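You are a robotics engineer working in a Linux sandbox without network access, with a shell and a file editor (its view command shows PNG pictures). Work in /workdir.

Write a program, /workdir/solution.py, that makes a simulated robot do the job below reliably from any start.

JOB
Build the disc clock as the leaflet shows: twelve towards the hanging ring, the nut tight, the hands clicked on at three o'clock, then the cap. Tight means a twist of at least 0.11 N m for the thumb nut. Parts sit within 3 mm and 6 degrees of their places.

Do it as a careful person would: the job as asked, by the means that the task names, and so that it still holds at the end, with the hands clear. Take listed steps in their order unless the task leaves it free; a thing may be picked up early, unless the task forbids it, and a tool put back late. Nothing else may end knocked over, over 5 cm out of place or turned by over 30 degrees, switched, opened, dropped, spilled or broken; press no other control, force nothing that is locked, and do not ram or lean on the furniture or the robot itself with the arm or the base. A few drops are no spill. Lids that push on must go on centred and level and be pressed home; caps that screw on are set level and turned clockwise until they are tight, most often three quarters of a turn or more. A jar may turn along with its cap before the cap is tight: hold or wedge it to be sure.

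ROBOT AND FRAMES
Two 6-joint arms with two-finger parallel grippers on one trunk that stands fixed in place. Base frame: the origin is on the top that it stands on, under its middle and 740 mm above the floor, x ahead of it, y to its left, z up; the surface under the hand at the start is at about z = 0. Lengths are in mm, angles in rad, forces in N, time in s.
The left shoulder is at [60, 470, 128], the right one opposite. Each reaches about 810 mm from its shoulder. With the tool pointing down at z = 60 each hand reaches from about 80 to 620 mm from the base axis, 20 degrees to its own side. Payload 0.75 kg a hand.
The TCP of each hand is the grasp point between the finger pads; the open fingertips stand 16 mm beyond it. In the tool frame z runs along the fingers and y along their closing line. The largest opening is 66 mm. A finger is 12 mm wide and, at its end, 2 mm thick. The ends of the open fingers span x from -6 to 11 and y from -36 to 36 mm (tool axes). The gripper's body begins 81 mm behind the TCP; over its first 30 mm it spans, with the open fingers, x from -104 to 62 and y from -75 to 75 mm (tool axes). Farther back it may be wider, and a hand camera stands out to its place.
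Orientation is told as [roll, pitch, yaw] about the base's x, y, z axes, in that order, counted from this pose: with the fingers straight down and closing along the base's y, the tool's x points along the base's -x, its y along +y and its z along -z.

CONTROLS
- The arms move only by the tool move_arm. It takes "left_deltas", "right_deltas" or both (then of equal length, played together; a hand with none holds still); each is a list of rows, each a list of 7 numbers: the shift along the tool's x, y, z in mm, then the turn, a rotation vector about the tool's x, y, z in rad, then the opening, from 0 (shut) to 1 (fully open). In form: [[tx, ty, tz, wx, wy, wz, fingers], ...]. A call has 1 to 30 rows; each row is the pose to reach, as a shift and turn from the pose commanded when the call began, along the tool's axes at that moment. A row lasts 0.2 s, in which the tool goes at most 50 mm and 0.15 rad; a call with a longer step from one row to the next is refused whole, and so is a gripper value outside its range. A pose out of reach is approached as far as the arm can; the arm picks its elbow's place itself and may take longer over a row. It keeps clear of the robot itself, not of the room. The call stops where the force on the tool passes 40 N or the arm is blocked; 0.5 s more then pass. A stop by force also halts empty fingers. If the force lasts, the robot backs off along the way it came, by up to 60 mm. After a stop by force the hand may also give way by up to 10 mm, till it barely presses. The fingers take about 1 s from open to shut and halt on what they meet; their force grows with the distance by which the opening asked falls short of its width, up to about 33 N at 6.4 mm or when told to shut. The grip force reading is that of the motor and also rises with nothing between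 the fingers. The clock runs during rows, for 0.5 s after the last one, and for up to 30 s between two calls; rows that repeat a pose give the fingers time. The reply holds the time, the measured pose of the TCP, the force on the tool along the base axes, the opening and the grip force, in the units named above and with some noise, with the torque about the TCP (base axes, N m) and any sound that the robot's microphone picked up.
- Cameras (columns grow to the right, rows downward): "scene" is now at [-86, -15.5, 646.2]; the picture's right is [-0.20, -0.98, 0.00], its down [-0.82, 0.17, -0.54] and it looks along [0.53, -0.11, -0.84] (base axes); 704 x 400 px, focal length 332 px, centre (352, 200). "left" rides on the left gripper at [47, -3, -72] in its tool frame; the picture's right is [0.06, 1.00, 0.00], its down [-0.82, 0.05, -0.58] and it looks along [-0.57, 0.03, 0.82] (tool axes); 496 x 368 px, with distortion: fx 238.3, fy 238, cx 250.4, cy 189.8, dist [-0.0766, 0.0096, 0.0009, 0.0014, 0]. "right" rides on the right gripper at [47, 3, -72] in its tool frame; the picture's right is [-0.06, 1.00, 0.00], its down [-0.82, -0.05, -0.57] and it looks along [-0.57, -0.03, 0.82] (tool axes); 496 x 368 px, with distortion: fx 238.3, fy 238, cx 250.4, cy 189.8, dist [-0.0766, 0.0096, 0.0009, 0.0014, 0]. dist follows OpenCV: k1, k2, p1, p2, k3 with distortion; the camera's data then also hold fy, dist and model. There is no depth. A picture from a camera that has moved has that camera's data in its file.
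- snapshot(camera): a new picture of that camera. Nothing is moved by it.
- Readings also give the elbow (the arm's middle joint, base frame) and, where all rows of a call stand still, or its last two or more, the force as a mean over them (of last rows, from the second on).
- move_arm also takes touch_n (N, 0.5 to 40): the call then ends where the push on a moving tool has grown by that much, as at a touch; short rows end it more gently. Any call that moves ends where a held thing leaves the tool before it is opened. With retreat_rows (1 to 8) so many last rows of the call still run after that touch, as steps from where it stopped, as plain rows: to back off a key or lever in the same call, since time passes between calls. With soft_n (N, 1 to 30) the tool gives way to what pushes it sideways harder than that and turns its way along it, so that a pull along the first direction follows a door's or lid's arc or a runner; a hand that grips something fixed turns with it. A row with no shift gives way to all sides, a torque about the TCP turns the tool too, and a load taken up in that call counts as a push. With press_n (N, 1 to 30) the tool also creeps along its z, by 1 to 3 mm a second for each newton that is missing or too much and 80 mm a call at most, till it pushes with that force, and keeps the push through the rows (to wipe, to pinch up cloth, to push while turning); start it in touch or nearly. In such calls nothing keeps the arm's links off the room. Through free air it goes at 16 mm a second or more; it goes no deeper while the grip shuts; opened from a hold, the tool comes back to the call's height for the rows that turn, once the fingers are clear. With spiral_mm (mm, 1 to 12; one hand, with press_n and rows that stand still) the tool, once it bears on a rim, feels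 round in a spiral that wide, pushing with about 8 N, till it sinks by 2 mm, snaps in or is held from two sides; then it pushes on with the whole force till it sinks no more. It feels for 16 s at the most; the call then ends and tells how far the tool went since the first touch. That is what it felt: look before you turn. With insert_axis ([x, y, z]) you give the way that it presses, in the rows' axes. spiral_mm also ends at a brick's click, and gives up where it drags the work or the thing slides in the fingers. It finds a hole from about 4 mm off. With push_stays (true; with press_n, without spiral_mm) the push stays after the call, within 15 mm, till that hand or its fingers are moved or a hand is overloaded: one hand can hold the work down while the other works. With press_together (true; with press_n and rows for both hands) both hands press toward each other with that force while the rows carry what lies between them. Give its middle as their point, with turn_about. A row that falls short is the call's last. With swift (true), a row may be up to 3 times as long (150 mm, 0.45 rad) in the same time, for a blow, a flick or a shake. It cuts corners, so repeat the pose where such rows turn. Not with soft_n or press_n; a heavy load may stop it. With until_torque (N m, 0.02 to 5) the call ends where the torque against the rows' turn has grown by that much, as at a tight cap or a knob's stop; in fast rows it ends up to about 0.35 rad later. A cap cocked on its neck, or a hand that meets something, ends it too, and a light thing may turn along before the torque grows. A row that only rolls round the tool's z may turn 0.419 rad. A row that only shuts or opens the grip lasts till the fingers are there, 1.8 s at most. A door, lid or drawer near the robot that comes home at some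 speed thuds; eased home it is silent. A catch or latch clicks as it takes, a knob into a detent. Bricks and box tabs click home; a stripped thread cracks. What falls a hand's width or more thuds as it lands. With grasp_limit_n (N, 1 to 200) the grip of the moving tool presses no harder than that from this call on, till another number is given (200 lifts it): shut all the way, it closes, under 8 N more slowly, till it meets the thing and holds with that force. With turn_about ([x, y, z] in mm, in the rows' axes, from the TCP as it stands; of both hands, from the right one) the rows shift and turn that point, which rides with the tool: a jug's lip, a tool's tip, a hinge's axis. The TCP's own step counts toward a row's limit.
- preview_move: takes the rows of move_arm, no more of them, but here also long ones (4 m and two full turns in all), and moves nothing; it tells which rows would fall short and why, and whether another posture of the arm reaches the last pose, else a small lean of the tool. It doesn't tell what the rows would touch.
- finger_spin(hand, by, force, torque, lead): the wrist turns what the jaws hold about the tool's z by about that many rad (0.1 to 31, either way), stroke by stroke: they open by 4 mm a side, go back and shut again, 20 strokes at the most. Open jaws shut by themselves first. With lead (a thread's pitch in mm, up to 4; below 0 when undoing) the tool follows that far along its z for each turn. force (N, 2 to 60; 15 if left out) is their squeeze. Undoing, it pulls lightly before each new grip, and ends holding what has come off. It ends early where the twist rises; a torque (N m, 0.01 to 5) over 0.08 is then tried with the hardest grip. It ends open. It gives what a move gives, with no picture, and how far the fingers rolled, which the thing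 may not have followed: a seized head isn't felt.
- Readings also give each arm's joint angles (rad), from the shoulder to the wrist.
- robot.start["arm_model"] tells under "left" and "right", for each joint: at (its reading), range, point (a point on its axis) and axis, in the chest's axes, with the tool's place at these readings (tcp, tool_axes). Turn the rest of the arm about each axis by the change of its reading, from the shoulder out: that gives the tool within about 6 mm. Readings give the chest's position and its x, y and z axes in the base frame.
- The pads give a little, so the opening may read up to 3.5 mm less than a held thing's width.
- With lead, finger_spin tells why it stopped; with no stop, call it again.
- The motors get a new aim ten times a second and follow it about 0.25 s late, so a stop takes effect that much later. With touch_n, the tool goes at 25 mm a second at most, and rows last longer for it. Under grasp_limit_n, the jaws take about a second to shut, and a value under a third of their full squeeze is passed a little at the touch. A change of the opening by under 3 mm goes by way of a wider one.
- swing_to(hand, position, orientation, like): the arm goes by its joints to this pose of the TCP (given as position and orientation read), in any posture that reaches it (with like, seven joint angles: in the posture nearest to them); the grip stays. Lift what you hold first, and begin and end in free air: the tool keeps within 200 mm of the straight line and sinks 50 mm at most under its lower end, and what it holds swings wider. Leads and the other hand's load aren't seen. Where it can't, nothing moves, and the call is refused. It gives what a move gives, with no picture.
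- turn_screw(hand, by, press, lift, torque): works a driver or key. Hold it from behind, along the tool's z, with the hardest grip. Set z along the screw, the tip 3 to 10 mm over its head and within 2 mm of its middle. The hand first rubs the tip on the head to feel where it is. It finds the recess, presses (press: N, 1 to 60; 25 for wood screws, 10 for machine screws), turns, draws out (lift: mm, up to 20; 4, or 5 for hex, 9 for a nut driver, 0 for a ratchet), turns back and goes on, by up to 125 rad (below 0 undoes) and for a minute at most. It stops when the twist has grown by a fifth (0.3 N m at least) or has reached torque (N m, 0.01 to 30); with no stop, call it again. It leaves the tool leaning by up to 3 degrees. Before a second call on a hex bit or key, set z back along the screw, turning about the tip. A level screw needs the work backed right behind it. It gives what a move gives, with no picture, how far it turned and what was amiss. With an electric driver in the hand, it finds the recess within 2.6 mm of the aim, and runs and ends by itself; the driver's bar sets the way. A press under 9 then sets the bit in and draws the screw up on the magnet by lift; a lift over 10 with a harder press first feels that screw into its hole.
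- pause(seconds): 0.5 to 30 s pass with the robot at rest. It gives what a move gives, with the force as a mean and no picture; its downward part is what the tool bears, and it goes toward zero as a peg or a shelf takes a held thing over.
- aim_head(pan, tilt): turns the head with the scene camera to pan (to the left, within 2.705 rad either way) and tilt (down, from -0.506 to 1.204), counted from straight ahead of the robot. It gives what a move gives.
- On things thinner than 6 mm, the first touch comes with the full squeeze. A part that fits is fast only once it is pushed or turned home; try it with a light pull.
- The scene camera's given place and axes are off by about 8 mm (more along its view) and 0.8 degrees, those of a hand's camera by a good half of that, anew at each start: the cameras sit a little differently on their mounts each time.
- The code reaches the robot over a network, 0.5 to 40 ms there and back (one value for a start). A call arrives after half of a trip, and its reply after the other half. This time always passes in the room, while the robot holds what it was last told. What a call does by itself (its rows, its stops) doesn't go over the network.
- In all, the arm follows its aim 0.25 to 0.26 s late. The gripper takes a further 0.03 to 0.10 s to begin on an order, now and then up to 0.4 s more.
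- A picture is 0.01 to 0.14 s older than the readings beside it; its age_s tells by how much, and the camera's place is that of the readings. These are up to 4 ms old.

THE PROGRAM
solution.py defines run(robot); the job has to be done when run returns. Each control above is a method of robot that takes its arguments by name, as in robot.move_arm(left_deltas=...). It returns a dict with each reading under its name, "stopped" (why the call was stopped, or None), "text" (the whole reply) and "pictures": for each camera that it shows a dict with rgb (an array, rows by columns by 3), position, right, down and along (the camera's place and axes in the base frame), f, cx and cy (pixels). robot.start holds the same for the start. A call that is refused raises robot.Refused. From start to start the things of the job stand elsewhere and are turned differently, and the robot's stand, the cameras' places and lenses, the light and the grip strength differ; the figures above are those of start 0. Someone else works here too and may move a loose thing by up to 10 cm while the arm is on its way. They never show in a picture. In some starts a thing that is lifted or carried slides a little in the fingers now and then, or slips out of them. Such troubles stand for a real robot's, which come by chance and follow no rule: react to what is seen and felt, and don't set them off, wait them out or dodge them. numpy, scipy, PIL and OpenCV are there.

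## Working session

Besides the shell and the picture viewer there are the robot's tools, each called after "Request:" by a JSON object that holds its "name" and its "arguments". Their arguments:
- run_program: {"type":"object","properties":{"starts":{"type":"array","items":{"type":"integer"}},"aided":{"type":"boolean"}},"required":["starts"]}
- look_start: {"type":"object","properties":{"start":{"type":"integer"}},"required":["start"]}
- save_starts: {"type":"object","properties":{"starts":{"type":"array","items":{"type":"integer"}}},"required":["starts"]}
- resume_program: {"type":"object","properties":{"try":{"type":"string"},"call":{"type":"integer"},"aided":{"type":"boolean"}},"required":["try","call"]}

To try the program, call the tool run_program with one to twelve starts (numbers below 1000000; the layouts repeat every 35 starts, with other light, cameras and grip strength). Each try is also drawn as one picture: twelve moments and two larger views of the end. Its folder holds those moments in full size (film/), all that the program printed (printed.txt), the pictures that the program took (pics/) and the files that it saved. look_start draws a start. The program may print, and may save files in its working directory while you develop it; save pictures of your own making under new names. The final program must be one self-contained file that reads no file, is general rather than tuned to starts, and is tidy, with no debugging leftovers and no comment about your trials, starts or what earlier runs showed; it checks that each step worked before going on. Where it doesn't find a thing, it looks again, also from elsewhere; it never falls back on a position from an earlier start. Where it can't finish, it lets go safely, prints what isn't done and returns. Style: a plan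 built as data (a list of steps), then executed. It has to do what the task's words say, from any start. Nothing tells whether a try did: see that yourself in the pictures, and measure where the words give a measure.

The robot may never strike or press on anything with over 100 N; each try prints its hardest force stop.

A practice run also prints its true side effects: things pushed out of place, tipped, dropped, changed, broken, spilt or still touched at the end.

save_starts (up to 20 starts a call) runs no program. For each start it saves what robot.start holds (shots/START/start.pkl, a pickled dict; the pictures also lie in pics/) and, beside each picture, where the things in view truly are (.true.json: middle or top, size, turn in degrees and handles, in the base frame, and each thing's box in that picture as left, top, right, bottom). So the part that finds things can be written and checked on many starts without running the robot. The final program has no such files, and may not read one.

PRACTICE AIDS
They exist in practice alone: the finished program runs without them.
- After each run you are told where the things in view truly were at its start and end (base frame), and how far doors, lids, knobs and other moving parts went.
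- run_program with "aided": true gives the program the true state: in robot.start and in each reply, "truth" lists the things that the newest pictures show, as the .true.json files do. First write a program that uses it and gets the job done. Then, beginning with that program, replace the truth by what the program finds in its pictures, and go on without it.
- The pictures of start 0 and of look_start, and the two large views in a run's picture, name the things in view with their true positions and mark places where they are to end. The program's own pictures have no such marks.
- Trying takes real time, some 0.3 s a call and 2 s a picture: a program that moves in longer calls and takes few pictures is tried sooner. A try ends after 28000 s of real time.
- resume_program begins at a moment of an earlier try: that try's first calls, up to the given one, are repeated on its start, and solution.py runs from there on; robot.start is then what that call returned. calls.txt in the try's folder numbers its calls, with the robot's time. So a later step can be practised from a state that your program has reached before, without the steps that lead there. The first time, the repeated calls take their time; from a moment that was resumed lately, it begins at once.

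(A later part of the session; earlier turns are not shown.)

```bash
cd /workdir && cat src/a_geometry.py src/b_picture.py
```

```text
"""Builds the disc clock with a two-armed robot.

The head camera tells roughly where things lie. The hand cameras fit outlines to
their pictures, which locates each part and at the same time calibrates the arms
against the plaque and the parts board. PLAN, at the end, lists the steps.
Lengths are in mm and angles in rad. A frame is a 4 x 4 matrix.
"""
from dataclasses import dataclass
from functools import cached_property

import cv2
import numpy as np
from scipy.spatial.transform import Rotation

DEG = np.pi / 180
UP = np.array([0.0, 0.0, 1.0])
FINGERS_DOWN = np.diag([-1.0, 1.0, -1.0])


class Trouble(Exception):
    """Something did not work out; the text says what."""


# ---------------------------------------------------------------- geometry

def turn(vector):
    return cv2.Rodrigues(np.asarray(vector, float))[0]


def turn_vector(matrix):
    return Rotation.from_matrix(matrix).as_rotvec()


def frame(position=(0, 0, 0), rotation=np.eye(3)):
    result = np.eye(4)
    result[:3, :3], result[:3, 3] = rotation, position
    return result


def level_frame(position, yaw=0.0):
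    return frame(position, turn(UP * yaw))


def tool_frame(position, yaw):
    """The frame of a tool that points straight down."""
    return frame(position, turn(UP * yaw) @ FINGERS_DOWN)


def inverse(a):
    return frame(-a[:3, :3].T @ a[:3, 3], a[:3, :3].T)


def placed(a, points):
    return np.asarray(points, float) @ a[:3, :3].T + a[:3, 3]


def shifted(a, shift):
    return frame(a[:3, 3] + shift, a[:3, :3])


def raised(a, height):
    """Frame a, lifted to this height if it is lower."""
    return shifted(a, UP * max(0.0, height - a[2, 3]))


def turned(a, angle):
    """Frame a, turned about its own z axis."""
    return a @ level_frame((0, 0, 0), angle)


def nudged(a, step):
    """Frame a, shifted by step[:3] and turned about its origin by step[3:]."""
    return frame(a[:3, 3] + step[:3], turn(step[3:]) @ a[:3, :3])


def difference(a, b):
    """The step that nudges frame a onto frame b."""
    return np.r_[b[:3, 3] - a[:3, 3], turn_vector(b[:3, :3] @ a[:3, :3].T)]


def length(vector):
    return float(np.linalg.norm(vector))


def apart(points, spot):
    """The distance from spot, seen from above."""
    return np.linalg.norm(np.asarray(points)[..., :2] - spot[:2], axis=-1)


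def unit(vectors):
    vectors = np.asarray(vectors, float)
    return vectors / np.maximum(np.linalg.norm(vectors, axis=-1, keepdims=True), 1e-9)


def wrapped(angle, period=2 * np.pi):
    return (angle + period / 2) % period - period / 2


def heading(a):
    """The direction of the frame's x axis, seen from above."""
    return float(np.arctan2(a[1, 0], a[0, 0]))


def tool_yaw(a):
    return float(np.arctan2(-a[1, 0], -a[0, 0]))


def lean(a):
    """The angle between the frame's z axis and the vertical."""
    return float(np.arccos(min(1.0, abs(a[2, 2]))))


def bearing(angle):
    return np.array([np.cos(angle), np.sin(angle), 0.0])


def circle(radius, count, centre=(0, 0), gap=0.0):
    """Points and outward normals of a circle, less a gap of that angle to each side of the x axis."""
    angles = gap + (np.arange(count) + 0.5) * 2 * (np.pi - gap) / count
    normals = np.c_[np.cos(angles), np.sin(angles)]
    return centre + radius * normals, normals


def blade(along, half_widths, spacing):
    """Points and outward normals of both sides of a shape that lies along the x axis."""
    x = np.arange(along[0] + 1.5, along[-1] - 2.5, spacing)
    y = np.interp(x, along, half_widths)
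    normals = unit(np.c_[-np.gradient(y, x), np.ones_like(x)])
    return np.r_[np.c_[x, y], np.c_[x, -y]], np.r_[normals, normals * [1, -1]]


def square(half, corner, spacing):
    """Points and outward normals of a square with round corners."""
    count = round(2 * (half - corner) / spacing)
    along = ((np.arange(count) + 0.5) / count * 2 - 1) * (half - corner)
    count = max(1, round(corner * np.pi / 2 / spacing))
    angles = (np.arange(count) + 0.5) / count * np.pi / 2
    arc = np.c_[np.cos(angles), np.sin(angles)]
    points = np.r_[np.c_[np.full_like(along, half), along], half - corner + corner * arc]
    normals = np.r_[np.tile([1.0, 0.0], (len(along), 1)), arc]
    quarters = [turn(UP * k * np.pi / 2)[:2, :2] for k in range(4)]
    return np.vstack([points @ q.T for q in quarters]), np.vstack([normals @ q.T for q in quarters])


def at_height(points, height):
    return np.c_[points, np.broadcast_to(height, len(points))]


# ---------------------------------------------------------------- pictures

FINGER_END = 16.0                    # how far the fingertips stand beyond the TCP
FINGER_FRONT, FINGER_BACK = 8.45, -1.5   # the ends of a fingertip along the tool's x


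def brightness(colours):
    return np.log(colours.mean(-1) + 8)


def darkness(colours):
    return -brightness(colours)


def purpleness(colours):
    return ((colours[..., 0] + colours[..., 2]) / 2 - colours[..., 1]) / (colours.mean(-1) + 10)


def warmth(colours):
    return (colours[..., 0] - colours[..., 2]) / (colours.mean(-1) + 10)


def coolness(colours):
    return -warmth(colours)


def paleness(colours):
    return np.log(colours.min(-1) + 15)


def yellowness(colours):
    return (colours[..., 1] - colours[..., 2]) / (colours.mean(-1) + 25)


def blueness(colours):
    return -yellowness(colours)


def redness(colours):
    return (colours[..., 0] - colours[..., 1] - np.abs(colours[..., 1] - colours[..., 2])) / (colours.mean(-1) + 25)


class Picture:
    """A camera's picture with its lens. Its true frame, camera, is set by the survey."""

    def __init__(self, name, data, width=None):
        self.name, self.width = name, width
        self.rgb = np.asarray(data["rgb"], np.float32)
        self.focal = np.array([data["f"], data.get("fy", data["f"])])
        self.centre = np.array([data["cx"], data["cy"]])
        self.distortion = np.array(data.get("dist", np.zeros(5)), float)
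        axes = np.c_[data["right"], data["down"], data["along"]]
        self.read = frame(data["position"], Rotation.from_matrix(axes).as_matrix())
        self.camera = self.read
        self.tool = None
        self.clear = np.zeros(self.rgb.shape[:2], np.uint8)
        self.clear[3:-3, 3:-3] = 1

    def pixels(self, points):
        """Where points, given in the camera's frame, show in the picture."""
        depth = np.maximum(points[..., 2], 1e-3)
        x, y = points[..., 0] / depth, points[..., 1] / depth
        r2 = np.minimum(x * x + y * y, 2.6)
        k1, k2, p1, p2, k3 = self.distortion
        gain = 1 + r2 * (k1 + r2 * (k2 + r2 * k3))
        bent = np.stack([x * gain + 2 * p1 * x * y + p2 * (r2 + 2 * x * x),
                         y * gain + p1 * (r2 + 2 * y * y) + 2 * p2 * x * y], -1)
        return np.clip(bent * self.focal + self.centre, -2e4, 2e4)

    def project(self, points):
        """Where points, given in the base frame, show in the picture."""
        return self.pixels(placed(inverse(self.camera), points))

    def colours(self, pixels):
        pixels = np.asarray(pixels, np.float32)
        grid = pixels if pixels.ndim == 3 else pixels[None]
        found = cv2.remap(self.rgb, grid, None, cv2.INTER_LINEAR, borderMode=cv2.BORDER_REPLICATE)
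        return found if pixels.ndim == 3 else found[0]

    def shows(self, pixels):
        """Which pixels lie in the picture and are not hidden."""
        rows, columns = self.clear.shape
        index = np.rint(pixels).astype(int)
        return self.clear[np.clip(index[..., 1], 0, rows - 1), np.clip(index[..., 0], 0, columns - 1)] > 0

    def hide(self, polygon, margin=2):
        corners = [np.rint(polygon).astype(np.int32)]
        cv2.fillPoly(self.clear, corners, 0)
        cv2.polylines(self.clear, corners, True, 0, 2 * margin + 1)

    def hide_body(self, points):
        """Marks what a convex thing with these points, given in the base frame, covers."""
        points = placed(inverse(self.camera), points)
        points = points[points[:, 2] > 0.6 * np.linalg.norm(points[:, :2], axis=1)]
        if len(points) > 2:
            self.hide(cv2.convexHull(self.pixels(points).astype(np.float32))[:, 0])

    def hide_fingers(self, mount):
        """Marks what the fingers and their carriage cover; mount is the camera in the tool's frame."""
        view = inverse(mount)
        for side in (-1, 1):
            front = np.array([FINGER_FRONT, side * self.width / 2, FINGER_END])
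            back = np.array([FINGER_BACK, side * self.width / 2, FINGER_END])
            outer = front + [8.4, side * 20.7, -46.0]
            edge = self.pixels(placed(view, [outer + [0, side * 60, 0], outer, front, back,
                                             back + [-12.4, side * 2.1, -40.0]]))
            far = self.centre[0] + side * 900
            self.hide(np.r_[edge, [[edge[-1, 0], 600], [far, 600], [far, edge[0, 1]]]])

    @cached_property
    def edge_maps(self):
        """For each of twelve directions, from 0 to 1: how clearly the colour changes that way."""
        smooth = cv2.GaussianBlur(np.log(self.rgb + 20), (0, 0), 1.0)
        across, down = (cv2.Sobel(smooth, cv2.CV_32F, *order, scale=1 / 8) for order in ((1, 0), (0, 1)))
        slopes = np.array([np.linalg.norm(across * np.cos(angle) + down * np.sin(angle), axis=-1)
                           for angle in np.arange(12) * 15 * DEG], np.float32)
        return np.maximum(slopes - np.roll(slopes, 6, axis=0), 0) / (slopes + 0.03)

    def clutter(self, points):
        """From 0 to 1: how far edges show at these points. What is hidden counts as doubtful."""
        pixels = self.project(points)
        columns, rows = np.clip(np.rint(pixels).astype(int), 0, np.array(self.clear.shape[::-1]) - 1).T
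        return float(np.mean(np.where(self.shows(pixels), self.edge_maps[:, rows, columns].max(0), 0.35) ** 2))

    def trace(self, pixels, normals, quality, contrast, reach):
        """Follows each outward normal to where quality drops most or, with none, the colour changes most.

        Returns the edge's pixels, to a fraction, and which of them are good.
        """
        steps = np.arange(-reach - 3, reach + 3.01, 0.5)
        line = pixels[:, None] + normals[:, None] * steps[:, None]
        across = np.c_[-normals[:, 1], normals[:, 0]][:, None] * 0.8
        profile = (self.colours(line - across) + self.colours(line) + self.colours(line + across)) / 3
        value = quality(profile) if quality else np.log(profile + 20)
        drop = value[:, 2:-10] - value[:, 10:-2]
        drop = drop + 0.5 * (value[:, 4:-8] - value[:, 8:-4])
        if not quality:
            drop = np.linalg.norm(drop, axis=-1)
        seen = self.shows(line)
        drop[~(seen[:, 2:-10] & seen[:, 10:-2])] = 0
        best = (drop * (1 - 0.3 * (steps[6:-6] / reach) ** 2)).argmax(1)
        each = np.arange(len(pixels))
        window = profile[each[:, None], best[:, None] + np.arange(1, 12)]
        inside, outside = window[:, :2].mean(1), window[:, -2:].mean(1)
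        step = inside - outside
        share = ((window - outside[:, None]) * step[:, None]).sum(-1) / ((step * step).sum(-1)[:, None] + 1e-6)
        share = np.clip(share, -0.2, 1.2)
        offset = (share.sum(1) - (share[:, 0] + share[:, -1]) / 2) / 2 - 2.5
        good = (drop[each, best] > 1.3 * contrast) & (np.abs(offset) < 1.5)
        return pixels + normals * (steps[best + 6] + offset)[:, None], good


class Edge:
    """A stretch of outline: points and outward normals in a thing's own frame."""

    def __init__(self, points, normals, quality, contrast, noise=0.5, tangents=None):
        self.points = np.asarray(points, float).reshape(-1, 3)
        self.normals = np.asarray(normals, float).reshape(-1, 3)
        self.tangents = np.cross(UP, self.normals) if tangents is None else np.asarray(tangents, float)
        self.quality, self.contrast, self.noise = quality, contrast, noise

    def project(self, picture, view):
        """The points that show if view leads from the thing to the camera, their pixels and outward normals."""
        points, axes = placed(view, self.points), view[:3, :3].T
        pixels = picture.pixels(points)
        along = unit(picture.pixels(points + 0.2 * self.tangents @ axes) - pixels)
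        across = np.c_[-along[:, 1], along[:, 0]]
        across *= np.sign(((picture.pixels(points + 0.2 * self.normals @ axes) - pixels) * across).sum(1))[:, None]
        use = picture.shows(pixels) & (points[:, 2] > 20)
        return self.points[use], pixels[use], across[use]

    def find(self, picture, view, reach):
        """Looks for the edge within reach pixels of where view puts it."""
        self.used, self.found, self.across = self.project(picture, view)
        self.expected = len(self.used)
        if self.expected:
            found, good = picture.trace(self.found, self.across, self.quality, self.contrast, reach)
            self.used, self.found, self.across = self.used[good], found[good], self.across[good]

    def misses(self, picture, view):
        return ((picture.pixels(placed(view, self.used)) - self.found) * self.across).sum(1)


class Fit:
    """Adjusts parameters, from a guess and its covariance, until outlines lie on a picture's edges.

    views(x) gives, by name, each thing's frame in the camera's; outline(name, view) gives its edges.
    """

    def __init__(self, picture, views, outline, guess, covariance, reaches):
        x, prior = guess.copy(), np.linalg.inv(covariance)
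        nudges = np.diag(np.sqrt(np.diag(covariance)) * 1e-3)
        for reach in reaches:
            now = views(x)
            self.edges = [(name, edge) for name, view in now.items() for edge in outline(name, view)]
            for name, edge in self.edges:
                edge.find(picture, now[name], reach)
            noise = np.concatenate([np.full(len(edge.used), edge.noise) for _, edge in self.edges])
            start, misses = x.copy(), self.misses(picture, now)
            slopes = np.array([(self.misses(picture, views(x + d)) - misses) / d.sum() for d in nudges]).T
            for width in np.geomspace(reach, max(0.35, reach / 6), 6):
                left = misses + slopes @ (x - start)
                weights = 1 / (1 + (left / width) ** 2) ** 2 / (noise * max(1.0, reach / 3)) ** 2
                information = prior + slopes.T @ (slopes * weights[:, None])
                x = x - np.linalg.solve(information, prior @ (x - guess) + slopes.T @ (weights * left))
        self.x, self.covariance = x, np.linalg.inv(information)
        self.surprise = float((x - guess) @ prior @ (x - guess))
        now = views(x)
        self.hits, self.expected = dict.fromkeys(now, 0), dict.fromkeys(now, 0)
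        for name, edge in self.edges:
            self.hits[name] += int((np.abs(edge.misses(picture, now[name])) < 0.9).sum())
            self.expected[name] += edge.expected

    def misses(self, picture, views):
        return np.concatenate([edge.misses(picture, views[name]) for name, edge in self.edges])

    def share(self, name):
        """The part of a thing's visible outline that was found in place."""
        return self.hits[name] / max(self.expected[name], 1)


class Wall:
    """An upright wall round a shape.

    Its edge is seen at height near where it faces the camera, else at height far; None leaves that side out.
    """

    def __init__(self, shape, near, far, quality=None, contrast=0.2, noise=0.6):
        (self.points, self.normals), self.heights = shape, np.array([far, near], float)
        self.manner = quality, contrast, noise

    def edge(self, view):
        facing = ((inverse(view)[:2, 3] - self.points) * self.normals).sum(1) > 0
        heights = self.heights[facing.astype(int)]
        use = np.isfinite(heights)
        return Edge(at_height(self.points, heights)[use], at_height(self.normals, 0)[use], *self.manner)


class Post:
    """The two flanks of a thin upright cylinder."""

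    def __init__(self, radius, foot, top):
        self.radius, self.heights = radius, np.arange(foot, top, 1.0)

    def edge(self, view):
        flank = np.cross(UP, unit(inverse(view)[:3, 3] * [1, 1, 0]))
        normals = np.repeat([flank, -flank], len(self.heights), axis=0)
        points = self.radius * normals + np.tile(self.heights, 2)[:, None] * UP
        return Edge(points, normals, None, 0.2, 0.6, tangents=np.tile(UP, (len(points), 1)))


class Shape:
    """What a thing looks like from close by: walls and posts in its own frame."""

    def __init__(self, *features):
        self.features = features

    def outline(self, view):
        return [feature.edge(view) for feature in self.features]

    def match(self, picture, eye, guesses, reach):
        """Slides the outline of each guess over the picture, by up to reach pixels across and down.

        Returns the frames so found, the best first. They are given like eye, the frame of the camera.
        """
        margin, room, found = max(reach), inverse(eye), []
        maps = np.pad(picture.edge_maps * picture.clear, ((0, 0), (margin, margin), (margin, margin)))
        for guess in guesses:
            edges = self.outline(room @ guess)
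            total = np.zeros((2 * reach[1] + 1, 2 * reach[0] + 1))
            for edge in edges:
                _, pixels, across = edge.project(picture, room @ guess)
                ways = np.rint(np.arctan2(across[:, 1], across[:, 0]) / (15 * DEG)).astype(int) % 12
                for way, (column, row) in zip(ways, np.rint(pixels).astype(int) + margin - reach):
                    total += maps[way, row:row + total.shape[0], column:column + total.shape[1]]
            row, column = np.unravel_index(total.argmax(), total.shape)
            spots = picture.pixels(placed(room, guess[:3, 3] + np.eye(3, k=-1)))
            shift = np.linalg.lstsq((spots[1:] - spots[0]).T, np.subtract([column, row], reach), rcond=1e-3)[0]
            found.append((total.max(), shifted(guess, np.r_[shift, 0])))
        return [guess for _, guess in sorted(found, key=lambda each: -each[0])]

    def fit(self, picture, eye, guesses, reach, doubt, tries=1):
        """Fits the thing's frame from the best matching guesses, with so much doubt in its shift and turn."""
        room, fits = inverse(eye), []
        for guess in self.match(picture, eye, guesses, reach)[:tries]:
            fit = Fit(picture, lambda x: {"thing": room @ nudged(guess, x)}, lambda name, view: self.outline(view),
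                      np.zeros(6), np.diag(np.square(doubt)), (4, 2, 2))
            fit.frame, fit.quality = nudged(guess, fit.x), fit.hits["thing"] / max(fit.expected["thing"], 25)
            fits.append(fit)
        return max(fits, key=lambda fit: fit.quality - 0.003 * fit.surprise)


class Cue:
    """Pairs of spots to both sides of a shape's outline; inside, quality is higher by contrast or more."""

    def __init__(self, shape, heights, gaps, quality, contrast):
        points, normals = shape
        self.sides = [at_height(points + gap * normals, heights) for gap in (-gaps[0], gaps[1])]
        self.quality, self.contrast = quality, contrast

    def sample(self, picture, points):
        pixels = picture.project(points)
        return np.where(picture.shows(pixels), self.quality(picture.colours(pixels)), np.nan)

    def votes(self, inside, outside):
        return np.nan_to_num(np.clip((inside - outside) / self.contrast, -1, 1))


class Probe:
    """Finds a thing roughly by its colours, on a grid of cell mm. It looks the same when turned by period."""

    def __init__(self, cues, cell, period=0.0):
        self.cues, self.cell = cues, cell
        self.extent = max(np.linalg.norm(side[:, :2], axis=1).max() for cue in cues for side in cue.sides)
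        self.yaws = np.linspace(0, period, int(period * self.extent / (2 * cell)) + 1, endpoint=False)

    def score(self, picture, place):
        """From -1 to 1: how well the thing shows at place."""
        return float(np.mean([cue.votes(*(cue.sample(picture, placed(place, side)) for side in cue.sides)).mean()
                              for cue in self.cues]))

    def search(self, picture, area, height, allowed=None, yaws=None, count=1):
        """The best scores and places at this height; area gives the lowest and the highest x and y."""
        pad = int(self.extent / self.cell) + 2
        rows, columns = (np.subtract(area[1], area[0]) / self.cell).astype(int) + 1
        grid = np.stack(np.meshgrid(area[0][0] + self.cell * np.arange(-pad, rows + pad),
                                    area[0][1] + self.cell * np.arange(-pad, columns + pad),
                                    [height], indexing="ij"), -1)[:, :, 0]
        views = {(cue, z): cue.sample(picture, grid + z * UP) for cue in self.cues for z in set(cue.sides[0][:, 2])}
        best, best_yaw = np.full((rows, columns), -1.0), np.zeros((rows, columns))
        for yaw in self.yaws if yaws is None else yaws:
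            total = 0
            for cue in self.cues:
                cells = [pad + np.rint(side @ turn(UP * yaw)[:2].T / self.cell).astype(int) for side in cue.sides]
                total += np.mean([cue.votes(*(views[cue, z][i:i + rows, j:j + columns] for i, j in pair))
                                  for z, *pair in zip(cue.sides[0][:, 2], *cells)], axis=0) / len(self.cues)
            total = cv2.blur(total, (3, 3))
            best_yaw[total > best] = yaw
            best = np.maximum(best, total)
        grid, found = grid[pad:-pad, pad:-pad], []
        if allowed:
            best[~allowed(grid)] = -1
        for _ in range(count):
            cell = np.unravel_index(best.argmax(), best.shape)
            found.append((float(best[cell]), level_frame(grid[cell], best_yaw[cell])))
            best[np.linalg.norm(grid - grid[cell], axis=-1) < self.extent] = -1
        return found
```

```bash
cd /workdir && cat src/c_survey.py src/d_arm.py
```

```text
# ---------------------------------------------------------------- calibration

JOINTS = [0, 1, 3, 4, 5, 6]          # the readings list seven joints, of which the third is fixed
PLAQUE_HALF, PLAQUE_TOP = 74.7, 20.0
BOARD_HALF, BOARD_TOP = 104.8, 9.0
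LANDMARKS = {
    "plaque": (square(PLAQUE_HALF, 22.0, 4.0), PLAQUE_TOP, purpleness, 0.12),
    "board": (square(BOARD_HALF, 5.0, 5.0), BOARD_TOP, warmth, 0.14),
}


def read_tool(reply, side):
    orientation = Rotation.from_euler("xyz", reply[side + "_orientation"]).as_matrix()
    return frame(reply[side + "_position"], orientation @ FINGERS_DOWN)


class Chain:
    """An arm's kinematics, as its motors see them."""

    def __init__(self, start, side):
        model = start["arm_model"][side]
        chest = frame(start["chest position"], np.array(start["chest axes"]).T)
        self.zero = np.array(model["at"])[JOINTS]
        self.limits = np.array(model["range"])[JOINTS]
        self.points = placed(chest, np.array(model["point"])[JOINTS])
        self.axes = unit(np.array(model["axis"])[JOINTS] @ chest[:3, :3].T)
        self.tool = chest @ frame(model["tcp"], Rotation.from_matrix(np.array(model["tool_axes"]).T).as_matrix())
        self.shoulder = self.points[1]

    def links(self, joints):
        """How each link has moved since the model's posture."""
        moved, result = np.eye(4), []
        for axis, point, angle in zip(self.axes, self.points, joints - self.zero):
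            rotation = turn(axis * angle)
            moved = moved @ frame(point - rotation @ point, rotation)
            result.append(moved)
        return np.array(result)

    def forward(self, joints):
        return self.links(joints)[-1] @ self.tool

    def jacobian(self, joints):
        """The tool's frame, and how it shifts and turns with each joint."""
        links = self.links(joints)
        tool = links[-1] @ self.tool
        axes = np.einsum("nij,nj->ni", links[:, :3, :3], self.axes)
        points = np.einsum("nij,nj->ni", links[:, :3, :3], self.points) + links[:, :3, 3]
        return tool, np.r_[np.cross(axes, tool[:3, 3] - points).T, axes.T]

    def solve(self, goal, joints):
        """The posture near joints that comes closest to goal."""
        weights = np.repeat([1.0, 300.0], 3)
        for _ in range(40):
            tool, slopes = self.jacobian(joints)
            error, slopes = difference(tool, goal) * weights, slopes * weights[:, None]
            if length(error) < 0.005:
                break
            step = np.linalg.solve(slopes.T @ slopes + (1 + 10 * length(error)) * np.eye(6), slopes.T @ error)
            joints = joints + step * min(1.0, 0.4 / max(np.abs(step).max(), 1e-9))
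            joints[2] = max(joints[2], 0.2)
        return joints


class Survey:
    """A Kalman filter over all that links the readings to the room.

    For each arm it holds six joint offsets, two sags and the hand camera's shift and turn on its
    mount; for the head camera its shift and turn; for plaque and board their x, y and heading.
    """

    ARM_DOUBT = np.r_[np.array([0.7, 1, 1, 2, 2, 2.5, 0.7, 0.7]) * DEG, [4.0] * 3, [0.4 * DEG] * 3]
    BLOCKS = {"left": ARM_DOUBT, "right": ARM_DOUBT, "scene": np.repeat([7.0, 0.8 * DEG], 3),
              "plaque": np.ones(3), "board": np.ones(3)}

    def __init__(self, start):
        ends = np.cumsum([len(doubt) for doubt in self.BLOCKS.values()])
        self.index = {name: np.arange(end - len(doubt), end) for (name, doubt), end in zip(self.BLOCKS.items(), ends)}
        self.x = np.zeros(ends[-1])
        self.covariance = np.diag(np.concatenate(list(self.BLOCKS.values())) ** 2)
        self.chains = {side: Chain(start, side) for side in ("left", "right")}
        self.given_mounts = {side: inverse(read_tool(start, side)) @ Picture(side, start["pictures"][side]).read
                             for side in self.chains}
        self.last_joints = {side: chain.zero for side, chain in self.chains.items()}
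        self.known, self.mounted = set(), set()     # the landmarks that are found, the cameras that are measured

    def offsets(self, side, joints, x=None):
        """How far the links stand from what the motors read."""
        own = (self.x if x is None else x)[self.index[side]]
        levers = self.chains[side].jacobian(joints)[1][2, 1:3] / [400, 300]
        return own[:6] + np.r_[0, own[6:8] * levers, 0, 0, 0]

    def tool(self, side, joints, x=None):
        return self.chains[side].forward(joints + self.offsets(side, joints, x))

    def joints_for(self, side, goal, near):
        true = self.chains[side].solve(goal, near + self.offsets(side, near))
        return true - self.offsets(side, true - self.offsets(side, true))

    def mount(self, side, x=None):
        return nudged(self.given_mounts[side], (self.x if x is None else x)[self.index[side]][8:])

    def place(self, name, x=None):
        own = (self.x if x is None else x)[self.index[name]]
        return level_frame([own[0], own[1], 0], own[2])

    def camera(self, picture, x=None):
        if picture.name == "scene":
            return nudged(picture.read, (self.x if x is None else x)[self.index["scene"]])
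        return self.tool(picture.name, picture.joints, x) @ self.mount(picture.name, x)

    def loosen(self, name, doubt):
        index = self.index[name][:len(doubt)]
        self.covariance[index, index] += np.square(doubt)

    def reset(self, name, place, shift_doubt, turn_doubt):
        """Takes a landmark to be about at place, whatever was known of it."""
        index = self.index[name]
        self.x[index] = place[0, 3], place[1, 3], heading(place)
        self.covariance[index], self.covariance[:, index] = 0, 0
        self.loosen(name, [shift_doubt, shift_doubt, turn_doubt])
        self.known.add(name)

    def fit(self, picture, index, views, outline, reaches):
        """Fits the states at index to the picture, without taking the result over."""
        def whole(part):
            x = self.x.copy()
            x[index] = part
            return x
        return Fit(picture, lambda part: views(whole(part)), outline, self.x[index],
                   self.covariance[np.ix_(index, index)], reaches)

    def accept(self, index, fit):
        before = self.covariance[np.ix_(index, index)]
        gain = np.linalg.solve(before, self.covariance[index]).T
        self.x = self.x + gain @ (fit.x - self.x[index])
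        self.covariance = self.covariance + gain @ (fit.covariance - before) @ gain.T
        self.covariance = (self.covariance + self.covariance.T) / 2

    def register(self, picture, joints=None):
        """Gives the picture its frames as far as they are known."""
        if joints is not None:
            side = picture.name
            picture.joints = self.chains[side].solve(picture.read @ inverse(self.given_mounts[side]), joints)
            picture.tool = self.tool(side, picture.joints)
            picture.hide_fingers(self.mount(side))
        picture.camera = self.camera(picture)

    def measure_fingers(self, picture):
        """Finds where the camera sits from the fingertips in its picture."""
        side = picture.name
        edges = []
        for sign in (-1, 1):
            front = np.array([FINGER_FRONT, sign * picture.width / 2, FINGER_END])
            back = np.array([FINGER_BACK, sign * picture.width / 2, FINGER_END])
            for origin, end, normal, spots in (
                    (front, back, [0, -sign, 0], np.linspace(0.2, 0.8, 10)),
                    (front, front + [1.82, sign * 4.49, -10], [1, 0, 0], np.linspace(0.4, 1.4, 10)),
                    (back, back + [-3.1, sign * 0.53, -10], [0, -sign, 0], np.linspace(0.2, 1.2, 10))):
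                edges.append(Edge(origin + spots[:, None] * (end - origin), [normal] * 10, darkness, 0.25,
                                  tangents=[unit(end - origin)] * 10))
        index = self.index[side][8:]
        fit = self.fit(picture, index, lambda x: {"fingers": inverse(self.mount(side, x))},
                       lambda name, view: edges, (30, 16, 8, 4, 2, 2))
        if fit.share("fingers") > 0.75:
            self.accept(index, fit)
            self.mounted.add(side)

    def sight_landmarks(self, picture):
        """Corrects everything by the landmarks in the picture. Returns those that were not in place."""
        if picture.name != "scene":
            travelled = length((picture.joints - self.last_joints[picture.name])[:5])
            self.last_joints[picture.name] = picture.joints
            self.loosen(picture.name, np.full(6, (0.02 + 0.1 * min(travelled, 1.0) ** 0.5) * DEG))

        def outline(name, view):
            shape, top, quality, contrast = LANDMARKS[name]
            return [Wall(shape, 0 if picture.name == "scene" else None, top, quality, contrast, 0.8).edge(view)]

        names, doubted, missing = sorted(self.known), [], []
        while names:
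            index = np.concatenate([self.index[name] for name in [picture.name] + names])

            def views(x):
                room = inverse(self.camera(picture, x))
                return {name: room @ self.place(name, x) for name in names}
            fit = self.fit(picture, index, views, outline, self.reaches(picture, index, views))
            worst = min(names, key=lambda name: fit.share(name) if fit.hits[name] >= 10 else 0)
            if fit.share(worst) > 0.45 and fit.hits[worst] >= 10:
                self.accept(index, fit)
                break
            if fit.expected[worst] >= 40 and worst not in doubted:
                doubted.append(worst)
                self.loosen(worst, [6, 6, 4 * DEG])
            else:
                names.remove(worst)
                missing += [worst] * (worst in doubted)
        picture.landmarks = {name: fit.hits[name] for name in names}
        picture.camera = self.camera(picture)
        if picture.name != "scene":
            picture.tool = self.tool(picture.name, picture.joints)
        return missing

    def reaches(self, picture, index, views):
        """Search widths in pixels, from what the present doubt calls for down to the finest."""
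        root = np.linalg.cholesky(self.covariance[np.ix_(index, index)])
        corners = np.array([[a, b, 10.0] for a in (-70, 70) for b in (-70, 70)])

        def spots(x):
            return np.concatenate([placed(view, corners) for view in views(x).values()])
        middle, spread = spots(self.x), 0
        for column in root.T:
            x = self.x.copy()
            x[index] += column
            spread = spread + ((spots(x) - middle) ** 2).sum(1)
        widest = 3 * np.median(np.sqrt(spread) / np.linalg.norm(middle, axis=1)) * picture.focal[0]
        return [reach for reach in (40, 24, 14) if reach < 1.7 * widest] + [8, 4, 2, 2]


# ---------------------------------------------------------------- arms

FULL_OPENING, FULL_SQUEEZE = 66.0, 200
PLAY = np.array([0.3, 0.7, 0.45, 0.15, 0.15, 0.25]) * DEG   # how far a joint trails its aim by friction
STIFFNESS = np.array([43, 265, 227, 10, 37, 10.4]) * 1e3    # N mm per rad
DETOUR = np.array([1.0, -1.5, -1.5, 1.5, 1.5, 0.0]) * DEG   # where a repeatable approach starts from
SHOULDER, WRIST = np.eye(6)[[1, 5]]


class Link:
    """The robot's controls. It counts the snaps of fits that are made and the pops of those that come undone."""

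    def __init__(self, robot):
        self.robot, self.start = robot, robot.start
        self.snaps = self.pops = 0

    def call(self, control, **arguments):
        try:
            reply = getattr(self.robot, control)(**arguments)
        except self.robot.Refused as refusal:
            raise Trouble(f"{control} was refused ({refusal})") from refusal
        heard = str(reply.get("heard"))
        self.snaps += heard.count("snap")
        self.pops += heard.count("pop")
        return reply

    def snapshot(self, camera):
        return self.call("snapshot", camera=camera)["pictures"][camera]


class Arm:
    """Moves one arm to frames in the room, allowing for its sag and its friction.

    joints is the posture that the motors read; aim is the posture that they are taken to be told,
    and lead is the share of it that makes up for friction.
    load is the part that the hand carries, if any, and held is that part's frame in the tool's.
    """

    def __init__(self, link, survey, side):
        self.link, self.survey, self.side = link, survey, side
        self.chain = survey.chains[side]
        self.opening, self.load, self.held = FULL_OPENING, None, None
        self.read(link.start)
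        self.aim, self.lead = self.at_ease(), np.zeros(6)

    def read(self, reply):
        side = self.side
        self.joints = self.chain.solve(read_tool(reply, side), np.array(reply[side + "_joint angles"])[JOINTS])
        self.width = reply[side + "_gripper_width"]
        self.push_back = reply.get(side + "_mean force", reply[side + "_ft_force"])[2]

    @property
    def tool(self):
        return self.survey.tool(self.side, self.joints)

    def levers(self, joints):
        """How the TCP shifts with each joint."""
        return self.chain.jacobian(joints)[1][:3]

    def sag(self, joints):
        return np.r_[0, self.levers(joints)[2, 1:3] * [1.15 / 500, 0.2 / 300], 0, 0, 0] * DEG

    def at_ease(self):
        """The aim at which the arm rests where it is."""
        return self.joints + self.sag(self.joints)

    def posture(self, goal):
        """The readings at which the tool is at goal, or None if it is out of reach."""
        away = goal[:3, 3] - self.chain.shoulder
        waist = np.arctan2(away[1], away[0])
        sense = np.sign(self.chain.axes[0, 2])
        near = np.array([sense * waist, 0, 1.6, 0, 1.6, sense * wrapped(waist - tool_yaw(goal))])
        joints = self.survey.joints_for(self.side, goal, near)
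        joints[5] = wrapped(joints[5])
        inside = np.all((joints > self.chain.limits[:, 0] + 0.05) & (joints < self.chain.limits[:, 1] - 0.05))
        return joints if inside and length((self.survey.tool(self.side, joints) - goal)[:3, 3]) < 0.5 else None

    def reach(self, goal, above=0.0):
        """The posture for goal, lifted by the shoulder alone, which follows short steps best."""
        joints = self.posture(goal)
        if joints is None:
            raise Trouble(f"the {self.side} hand cannot reach {goal[:3, 3].round()}")
        return joints + SHOULDER * above / self.levers(joints)[2, 1]

    def frame_at(self, position, roll):
        """The tool pointing down at position, with the wrist at about this roll."""
        away = np.subtract(position, self.chain.shoulder)
        return tool_frame(position, np.arctan2(away[1], away[0]) - roll * np.sign(self.chain.axes[0, 2]))

    def play(self, rows, aim, **options):
        """One call of move_arm, which should end at aim. Returns why it stopped, or None."""
        rows = [[*map(float, row), self.opening / FULL_OPENING] for row in rows]
        reply = self.link.call("move_arm", **{self.side + "_deltas": rows}, **options)
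        self.read(reply)
        stopped = reply["stopped"] or next((value for key, value in reply.items() if "out of reach" in key), None)
        self.aim, self.lead = (self.at_ease(), np.zeros(6)) if stopped else (aim, self.lead)
        return stopped

    def send(self, aims, **options):
        origin = inverse(self.chain.forward(self.aim))
        steps = [origin @ self.chain.forward(aim) for aim in aims]
        return self.play([[*step[:3, 3], *turn_vector(step[:3, :3])] for step in steps], aims[-1], **options)

    def follow(self, postures, hold=2, trust=0.6):
        """Leads the joints through postures. trust is how far the outcome corrects the believed aim."""
        before, aims = self.joints, [self.aim]
        moved = np.abs(np.array(postures) - before).max(0) > 0.5 * DEG
        for joints in postures:
            self.lead = np.clip(self.lead + 3 * (joints - before), -PLAY, PLAY)
            last, aim = aims[-1], joints + self.sag(joints) + self.lead
            step = difference(self.chain.forward(last), self.chain.forward(aim))
            count = int(max(length(step[:3]) / 45, length(step[3:]) / 0.14)) + 1
            aims += [last + (aim - last) * (k + 1) / count for k in range(count)]
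            before = joints
        aims = aims[1:] + aims[-1:] * hold
        for first in range(0, len(aims), 30):
            stopped = self.send(aims[first:first + 30])
            if stopped:
                raise Trouble(f"the {self.side} arm was stopped ({stopped})")
        self.aim = self.aim + trust * moved * (self.joints - postures[-1])

    def line(self, goal, step, joints):
        """Postures that take the tool straight from joints to goal, by about step mm a row."""
        start, change = self.survey.tool(self.side, joints)[:3, 3], self.reach(goal) - joints
        turning = max(abs(change[0] - change[5]) + length(change[3:5]) / 2, abs(change[0]))
        count = int(max(length(goal[:3, 3] - start) / step, turning / 0.11)) + 1
        postures = []
        for share in np.arange(1, count + 1) / count:
            near = joints + share * change
            between = frame(start + share * (goal[:3, 3] - start), self.survey.tool(self.side, near)[:3, :3])
            postures.append(self.survey.joints_for(self.side, between, near))
        return postures

    def go(self, goal, step):
        """A short, straight move, which may touch something."""
        self.follow(self.line(goal, step, self.joints), trust=0)

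    def land(self, end, point, tolerance, tries):
        """Comes to a posture from the same side again and again, till point on the tool is on its spot.

        Then all joints but the shoulder are eased, so that they stay where they are.
        """
        spot = placed(self.survey.tool(self.side, end), point)
        for attempt in range(tries):
            self.follow([end + DETOUR * share for share in (0.6, 1, 1, 0.75, 0.5, 0.25, 0)], 2, 1 / (attempt + 1.5))
            if apart(placed(self.tool, point), spot) < tolerance:
                break
        self.lead = self.lead * SHOULDER
        self.glide(np.where(SHOULDER, self.aim, self.at_ease()))

    def glide(self, aim, rows=1):
        return self.send([self.aim + (aim - self.aim) * min(1, (k + 1) / rows) for k in range(rows + 2)])

    def creep(self, change, rows=1):
        """Asks for this change of posture, whatever the joints have done so far."""
        before, self.lead = self.lead, np.clip(self.lead + 1.5 * change, -PLAY, PLAY)
        return self.glide(self.aim + change + self.lead - before, rows)

    def come_down(self, goal, height):
        """Lands this high over goal and then comes down to it, without overshooting."""
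        hover = self.reach(goal @ frame((0, 0, -height)))
        self.land(hover, FINGER_END * UP, 1.0, 3)
        self.creep(self.reach(goal, above=3.0) - hover, int(height / 4))
        for _ in range(4):
            rest = (self.tool - goal)[2, 3]
            if rest < 0.8 or self.push_back > 5:
                break
            self.creep(self.reach(goal) - self.reach(goal, above=min(rest, 3.0)))
        self.push(0)

    def push(self, force):
        """Sets the aims so that the tool, where it stands, presses down with this force. 0 lets the arm rest."""
        give = -force * self.levers(self.joints)[2] / STIFFNESS
        self.lead = np.clip(give, -PLAY, PLAY)
        return self.glide(self.at_ease() + give + self.lead, 3)

    def wiggle(self, error, size):
        """Scans with forearm and wrist round where the tool would be without error, till it sinks. The push stays."""
        levers = self.levers(self.joints)[:2, 3:5]
        middle = self.joints[3:5] - np.linalg.solve(levers, error[:2])
        swing = size * np.array([2, 1]) / np.linalg.norm(levers, axis=0) + 0.3 * DEG
        aims, self.lead[3:5] = np.tile(self.aim, (30, 1)), 0
        aims[:, 3:5] = middle + swing * np.sin(np.outer(np.minimum(np.arange(1, 31) / 28, 1), [2, 9]) * np.pi)
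        height, snaps = self.tool[2, 3], self.link.snaps
        for stretch in np.split(aims, 5):
            self.send(list(stretch))
            if self.tool[2, 3] < height - 1.5 or self.link.snaps > snaps:
                self.glide(np.r_[self.aim[:3], self.joints[3:5], self.aim[5]])
                return

    def roll(self, angle, step=0.4, **options):
        """Turns the wrist alone, clockwise as seen from above. Returns why it stopped, or None."""
        count = int(abs(angle) / step) + 1
        rows = [[0, 0, 0, 0, 0, angle * min(1, (k + 1) / count)] for k in range(count + 2)]
        return self.play(rows, self.aim - WRIST * angle * np.sign(self.chain.axes[5, 2]), **options)

    def grip(self, opening, squeeze=FULL_SQUEEZE):
        self.opening = float(min(opening, FULL_OPENING))
        self.send([self.aim] * 3, grasp_limit_n=squeeze)

    def look(self):
        picture = Picture(self.side, self.link.snapshot(self.side), self.width)
        self.survey.register(picture, self.joints)
        return picture
```

```bash
cd /workdir && cat src/e_parts.py src/f_room.py
```

```text
# ---------------------------------------------------------------- the parts

PAD_MIDDLE = 3.0                     # where along the tool's x a part is held
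SPINDLE_TIP = 73.0
DIAL_RADIUS, DIAL_FACE = 60.0, 38.2
STUDS = [50 * bearing(k * np.pi / 2) for k in range(4)]     # the red one, at twelve, comes first
HOUR_BLADE = [7.5, 25, 36], [2.4, 5, 0]
MINUTE_BLADE = [7.5, 38, 55], [2.3, 3.6, 0]


@dataclass(eq=False)
class Part:
    """A part of the clock. Its frame lies in its underside, on its hole, with x along its blade or to twelve."""

    name: str
    shape: Shape
    probe: Probe
    grips: list                      # frames of the tool in the part's frame
    width: float                     # between the fingers
    radius: float
    height: float
    seat: float                      # the height of its underside in the finished clock
    period: float = 0.0              # the turn after which it is the same again; 0 if it is round
    direction: float = 0.0           # of its x axis, counted from the ring
    entry: float = SPINDLE_TIP       # the height at which it first meets the work
    rest: float = 0.0                # the height of the stand on which it may lie
    clicks: bool = False             # whether it snaps into its place
    straddle: float = 0.0            # the opening at which the fingertips can press on its top
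    step: float = 2.5                # by which it is lowered
    slack: float = 4.0               # how far above its seat it may seem to be once it is put on
    hand: str = "right"

    @property
    def extent(self):
        return self.probe.extent - 5


def hole(radius, height):
    return Wall(circle(radius, int(8 + 4 * radius)), height, height)


def grip(tips, degrees, spot=(0, 0, 0), along=PAD_MIDDLE):
    """The tool over spot, with its fingertips at height tips."""
    return tool_frame(spot + UP * (tips + FINGER_END), degrees * DEG) @ frame((-along, 0, 0))


def pitched(tool, angle):
    """The tool, leant about the line between its fingertips."""
    tips = frame((PAD_MIDDLE, 0, FINGER_END))
    return tool @ tips @ frame((0, 0, 0), turn((0, angle, 0))) @ inverse(tips)


def all_round(tips, along=PAD_MIDDLE):
    return [grip(tips, degrees, along=along) for degrees in range(0, 360, 15)]


def clock_hand(name, outline, bore, quality, contrast, seat, direction):
    return Part(
        name, Shape(Wall(circle(7.45, 28, gap=0.5), 0.3, 8), Wall(blade(*outline, 1.5), 7.3, 8), hole(bore, 8)),
        Probe([Cue(circle(7.5, 6, gap=0.8), 7, (2.5, 5), quality, contrast),
               Cue(blade(*outline, 6), 8, (2.5, 5), quality, contrast)], 2.0, 2 * np.pi),
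        [grip(2.5, degrees) for degrees in (0, 180, -20, 20, 160, 200)], width=15, radius=7.5, height=8,
        seat=seat, period=2 * np.pi, direction=direction, rest=17, clicks=True, straddle=9)


MOVEMENT = Part(
    "movement", Shape(Wall(square(27.75, 3, 3), None, 15), Post(4.0, 22, 38), Post(2.75, 41, 48), Post(1.6, 51, 59),
                      Wall(circle(4, 16), 17, None), Wall(circle(2.75, 14), 39, None), Wall(circle(1.6, 10), 48, 60)),
    Probe([Cue(square(28, 3, 11), 8, (7, 9), darkness, 0.6)], 4.0, np.pi / 2),
    [grip(10.5, degrees) for degrees in range(0, 360, 90)], width=56, radius=34, height=16,
    seat=12, period=np.pi / 2, entry=PLAQUE_TOP, clicks=True, straddle=34, slack=5)
SPACER = Part(
    "spacer", Shape(Wall(circle(16, 48), 0.8, 8.1), hole(4.45, 9)),
    Probe([Cue(circle(16, 16), 4, (5, 6), darkness, 0.45)], 2.5),
    all_round(2.0), width=32, radius=16, height=8, seat=29, straddle=20)
DIAL = Part(
    "dial", Shape(Wall(circle(DIAL_RADIUS, 100), 0, 1.2), *[Wall(circle(5.3, 16, stud[:2]), 1.2, 10.5) for stud in STUDS]),
    Probe([Cue(circle(DIAL_RADIUS, 24), 0, (4, 7), darkness, 0.5),
           Cue(circle(5.3, 8, STUDS[0][:2]), 8, (3, 5), redness, 0.3)], 2.5, 2 * np.pi),
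    [grip(3.2, 90 * k + side, stud) for k, stud in enumerate(STUDS) for side in (-90, 90)],
    width=10.6, radius=DIAL_RADIUS, height=11, seat=37, period=2 * np.pi, direction=2.5 * DEG, rest=29.5, straddle=50, hand="left")
WASHER = Part(
    "washer", Shape(Wall(circle(12.4, 40), 0.2, 2, yellowness, 0.12), Wall(circle(4.4, 24), 2, 0.3, blueness, 0.12)),
    Probe([Cue(circle(12.5, 12), 2, (3.5, 4.5), yellowness, 0.3)], 2.0),
    all_round(-2.0), width=25, radius=12.5, height=2, seat=DIAL_FACE, rest=17, step=1.6)
NUT = Part(
    "nut", Shape(Wall(circle(11.75, 40), 9.3, 9.3), hole(4.25, 9.3)),
    Probe([Cue(circle(12, 12), 8, (3.5, 5), coolness, 0.25), Cue(circle(4, 8), 9, (3.5, 4.5), darkness, 0.4)], 1.5),
    all_round(2.0, along=1.0), width=23.5, radius=12, height=9.3, seat=40.2, slack=13)
HOUR_HAND = clock_hand("hour hand", HOUR_BLADE, 2.9, paleness, 0.4, seat=51, direction=-np.pi / 2)
MINUTE_HAND = clock_hand("minute hand", MINUTE_BLADE, 1.9, yellowness, 0.25, seat=60, direction=0)
CAP = Part(
    "cap", Shape(Wall(circle(6.45, 56), 0.3, 9.2, redness, 0.15)),
    Probe([Cue(circle(6.5, 10), 7, (3, 6), redness, 0.3)], 2.0),
    all_round(3.0), width=13, radius=6.5, height=11.5, seat=69.3, clicks=True)


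# ---------------------------------------------------------------- the room

TABLE = (-40, -560), (480, 420)      # the lowest and the highest x and y at which things are looked for
SIDE_LIMIT = 560.0                   # how far to the left an elbow may swing
LEAFLET_FOOT, LEAFLET_HALF, LEAFLET_TOP = 96.0, 210.0, 265.0
RING = np.array([81.0, 0.0, 0.0])
HAND_POINTS = np.array([[x, side * y, z] for side in (-1, 1) for x, y, z in (
    (3, 36, 16), (5, 58, -30), (-20, 75, -81), (20, 75, -81), (42, 42, -81), (62, 12, -81), (62, 12, -125),
    (-45, 45, -81), (-75, 15, -81), (-104, 12, -81), (-104, 30, -81), (-104, 30, -125))], float)


def leaflet_cue():
    """The front of the tent card: its foot and the lower parts of its two sides."""
    rise = np.arange(20, 160, 30.0)
    back = LEAFLET_FOOT * (rise / LEAFLET_TOP - 1)
    points = [(-LEAFLET_FOOT, y) for y in np.linspace(-200, 200, 14)] + [
        (x, side * LEAFLET_HALF) for side in (-1, 1) for x in back]
    normals = [(-1, 0)] * 14 + [(0, side) for side in (-1, 1) for _ in back]
    return Cue((np.array(points), np.array(normals)), np.r_[np.zeros(14), rise, rise], (5, 7), brightness, 0.12)


PROBES = {
    "plaque": Probe([Cue(square(PLAQUE_HALF, 22, 18), 12, (8, 10), purpleness, 0.12)], 4.0, np.pi / 2),
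    "board": Probe([Cue(square(BOARD_HALF, 5, 25), 6, (8, 8), warmth, 0.15)], 4.0, np.pi / 2),
    "leaflet": Probe([leaflet_cue()], 3.0),
    "ring": Probe([Cue([half[[0, 1, 2, -3, -2, -1]] for half in circle(10, 14, RING[:2])], 8, (0, 7), yellowness, 0.25)], 2.0),
}


class Room:
    """What is known of the table: where its fixtures are, what is built and what is in the way."""

    def __init__(self, link, survey):
        self.link, self.survey = link, survey
        self.head = self.leaflet = None
        self.built = []

    @property
    def plaque(self):
        return self.survey.place("plaque")

    def seat(self, part):
        """The part's frame in the finished clock."""
        return self.plaque @ level_frame(UP * part.seat, part.direction)

    def glance(self, pan=0.0, tilt=1.12):
        """A picture of the head camera, with the leaflet and what is printed on it hidden."""
        if self.head != (pan, tilt):
            self.link.call("aim_head", pan=pan, tilt=tilt)
            self.survey.loosen("scene", np.repeat([3.0, 0.3 * DEG], 3))
            self.head = pan, tilt
        picture = Picture("scene", self.link.snapshot("scene"))
        self.survey.register(picture)
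        if self.leaflet is None:
            (score, place), = PROBES["leaflet"].search(picture, ((250, -300), (560, 300)), 0, yaws=np.arange(-0.3, 0.31, 0.03))
            self.leaflet = place if score > 0.62 else None
        self.hide_leaflet(picture)
        return picture

    def hide_leaflet(self, picture):
        if self.leaflet is not None:
            along, up = (grid.ravel() for grid in np.meshgrid(np.linspace(-1, 1, 22), np.linspace(0, 1, 14)))
            face = np.c_[LEAFLET_FOOT * (up - 1), LEAFLET_HALF * along, LEAFLET_TOP * up]
            picture.hide_body(placed(self.leaflet, face))

    def hide_work(self, picture):
        """Hides the dial or the movement, once it is on the plaque."""
        if self.built:
            radius, height = (DIAL_RADIUS, DIAL_FACE) if DIAL in self.built else (MOVEMENT.radius + 4, SPACER.seat)
            picture.hide_body(placed(self.plaque, at_height(circle(radius, 24)[0], height)))

    def find_landmark(self, name, picture):
        """Looks for plaque or board all over the picture. Of the ways round, the nearest to the known one is taken."""
        (score, place), = PROBES[name].search(picture, TABLE, 0)
        if score > 0.6:
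            before = heading(self.survey.place(name))
            self.survey.reset(name, level_frame(place[:3, 3], before + wrapped(heading(place) - before, np.pi / 2)), 15, 4 * DEG)
        return score > 0.6

    def ring_scores(self, picture):
        return np.array([PROBES["ring"].score(picture, turned(self.plaque, k * np.pi / 2)) for k in range(4)])

    def ground(self, points):
        """The height of what lies under the points."""
        def within(name, half):
            return np.abs(placed(inverse(self.survey.place(name)), points)[..., :2]).max(-1) < half
        height = np.maximum(within("board", BOARD_HALF) * BOARD_TOP, within("plaque", PLAQUE_HALF) * PLAQUE_TOP)
        if DIAL in self.built:
            return np.where(apart(points, self.plaque[:3, 3]) < DIAL_RADIUS, DIAL_FACE, height)
        if MOVEMENT in self.built:
            return np.where(within("plaque", MOVEMENT.width / 2), MOVEMENT.seat + MOVEMENT.height, height)
        return height

    def may_lie(self, points):
        """Where a loose part can be, as against things that look like one."""
        taken = [((0, 0, 0), 60), (placed(self.plaque, RING), 13)]
        taken += [(chain.shoulder, 105) for chain in self.survey.chains.values()]
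        if self.built:
            taken.append((self.plaque[:3, 3], 14 if SPACER in self.built else 30))
        if DIAL in self.built:
            taken += [(stud, 10) for stud in placed(self.seat(DIAL), STUDS)]
        return np.all([apart(points, np.array(spot)) > radius for spot, radius in taken], axis=0)

    def resting(self, part, place):
        """The ways in which the part can lie at about this place: flat, on its stand or against the board's edge."""
        spot, yaw = place[:3, 3] * [1, 1, 0], heading(place)
        around = spot + at_height(circle(5, 8)[0], 0)
        heights = set(self.ground(around).tolist())
        if part.rest and (part is DIAL or BOARD_TOP in heights):
            heights.add(part.rest)
        ways = [level_frame(spot + height * UP, yaw) for height in heights]
        board = self.survey.place("board")
        own = placed(inverse(board), spot)
        beyond = own - np.clip(own, 5 - BOARD_HALF, BOARD_HALF - 5)
        if 0 < length(beyond) < part.radius + 8 and part is not DIAL:
            axis, tilt = np.cross(UP, board[:3, :3] @ unit(beyond)), 0.3
            for _ in range(4):
                tilt = np.arctan2(BOARD_TOP, max(length(beyond) - 7, 0) + part.radius * np.cos(tilt))
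            ways += [nudged(level_frame(spot, yaw), np.r_[UP * part.radius * np.sin(angle), axis * angle])
                     for angle in tilt * np.array([0.7, 0.85, 1, 1.2])]
        return ways

    def clearance(self, arm, joints):
        """The gap between the arm and the tall things: the head's pole, the arms' bases, the leaflet and the wall."""
        points = placed(self.survey.tool(arm.side, joints), HAND_POINTS)
        gaps = [apart(points, np.zeros(2)) - 28, apart(points, arm.chain.shoulder) - 60]
        if self.leaflet is not None:
            x, y, z = placed(inverse(self.leaflet), points).T
            front = unit([LEAFLET_TOP, LEAFLET_FOOT]) @ [-x - LEAFLET_FOOT, z]
            gaps.append(np.max([front, np.abs(y) - LEAFLET_HALF, z - LEAFLET_TOP], axis=0))
        elbow = placed(arm.chain.links(joints)[1], arm.chain.points[2] - [60, 0, 0])
        return min(np.min(gaps), SIDE_LIMIT - elbow[1])

    def strain(self, arm, goal, roll=0.0):
        """How awkward it is for the arm to stand at goal, if its wrist should be at about this roll."""
        joints = arm.posture(goal)
        if joints is None:
            return np.inf
        return 0.05 * max(0, 30 - self.clearance(arm, joints)) ** 2 + abs(joints[5] - roll) + 30 * max(0, abs(joints[5]) - 2.75)
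```

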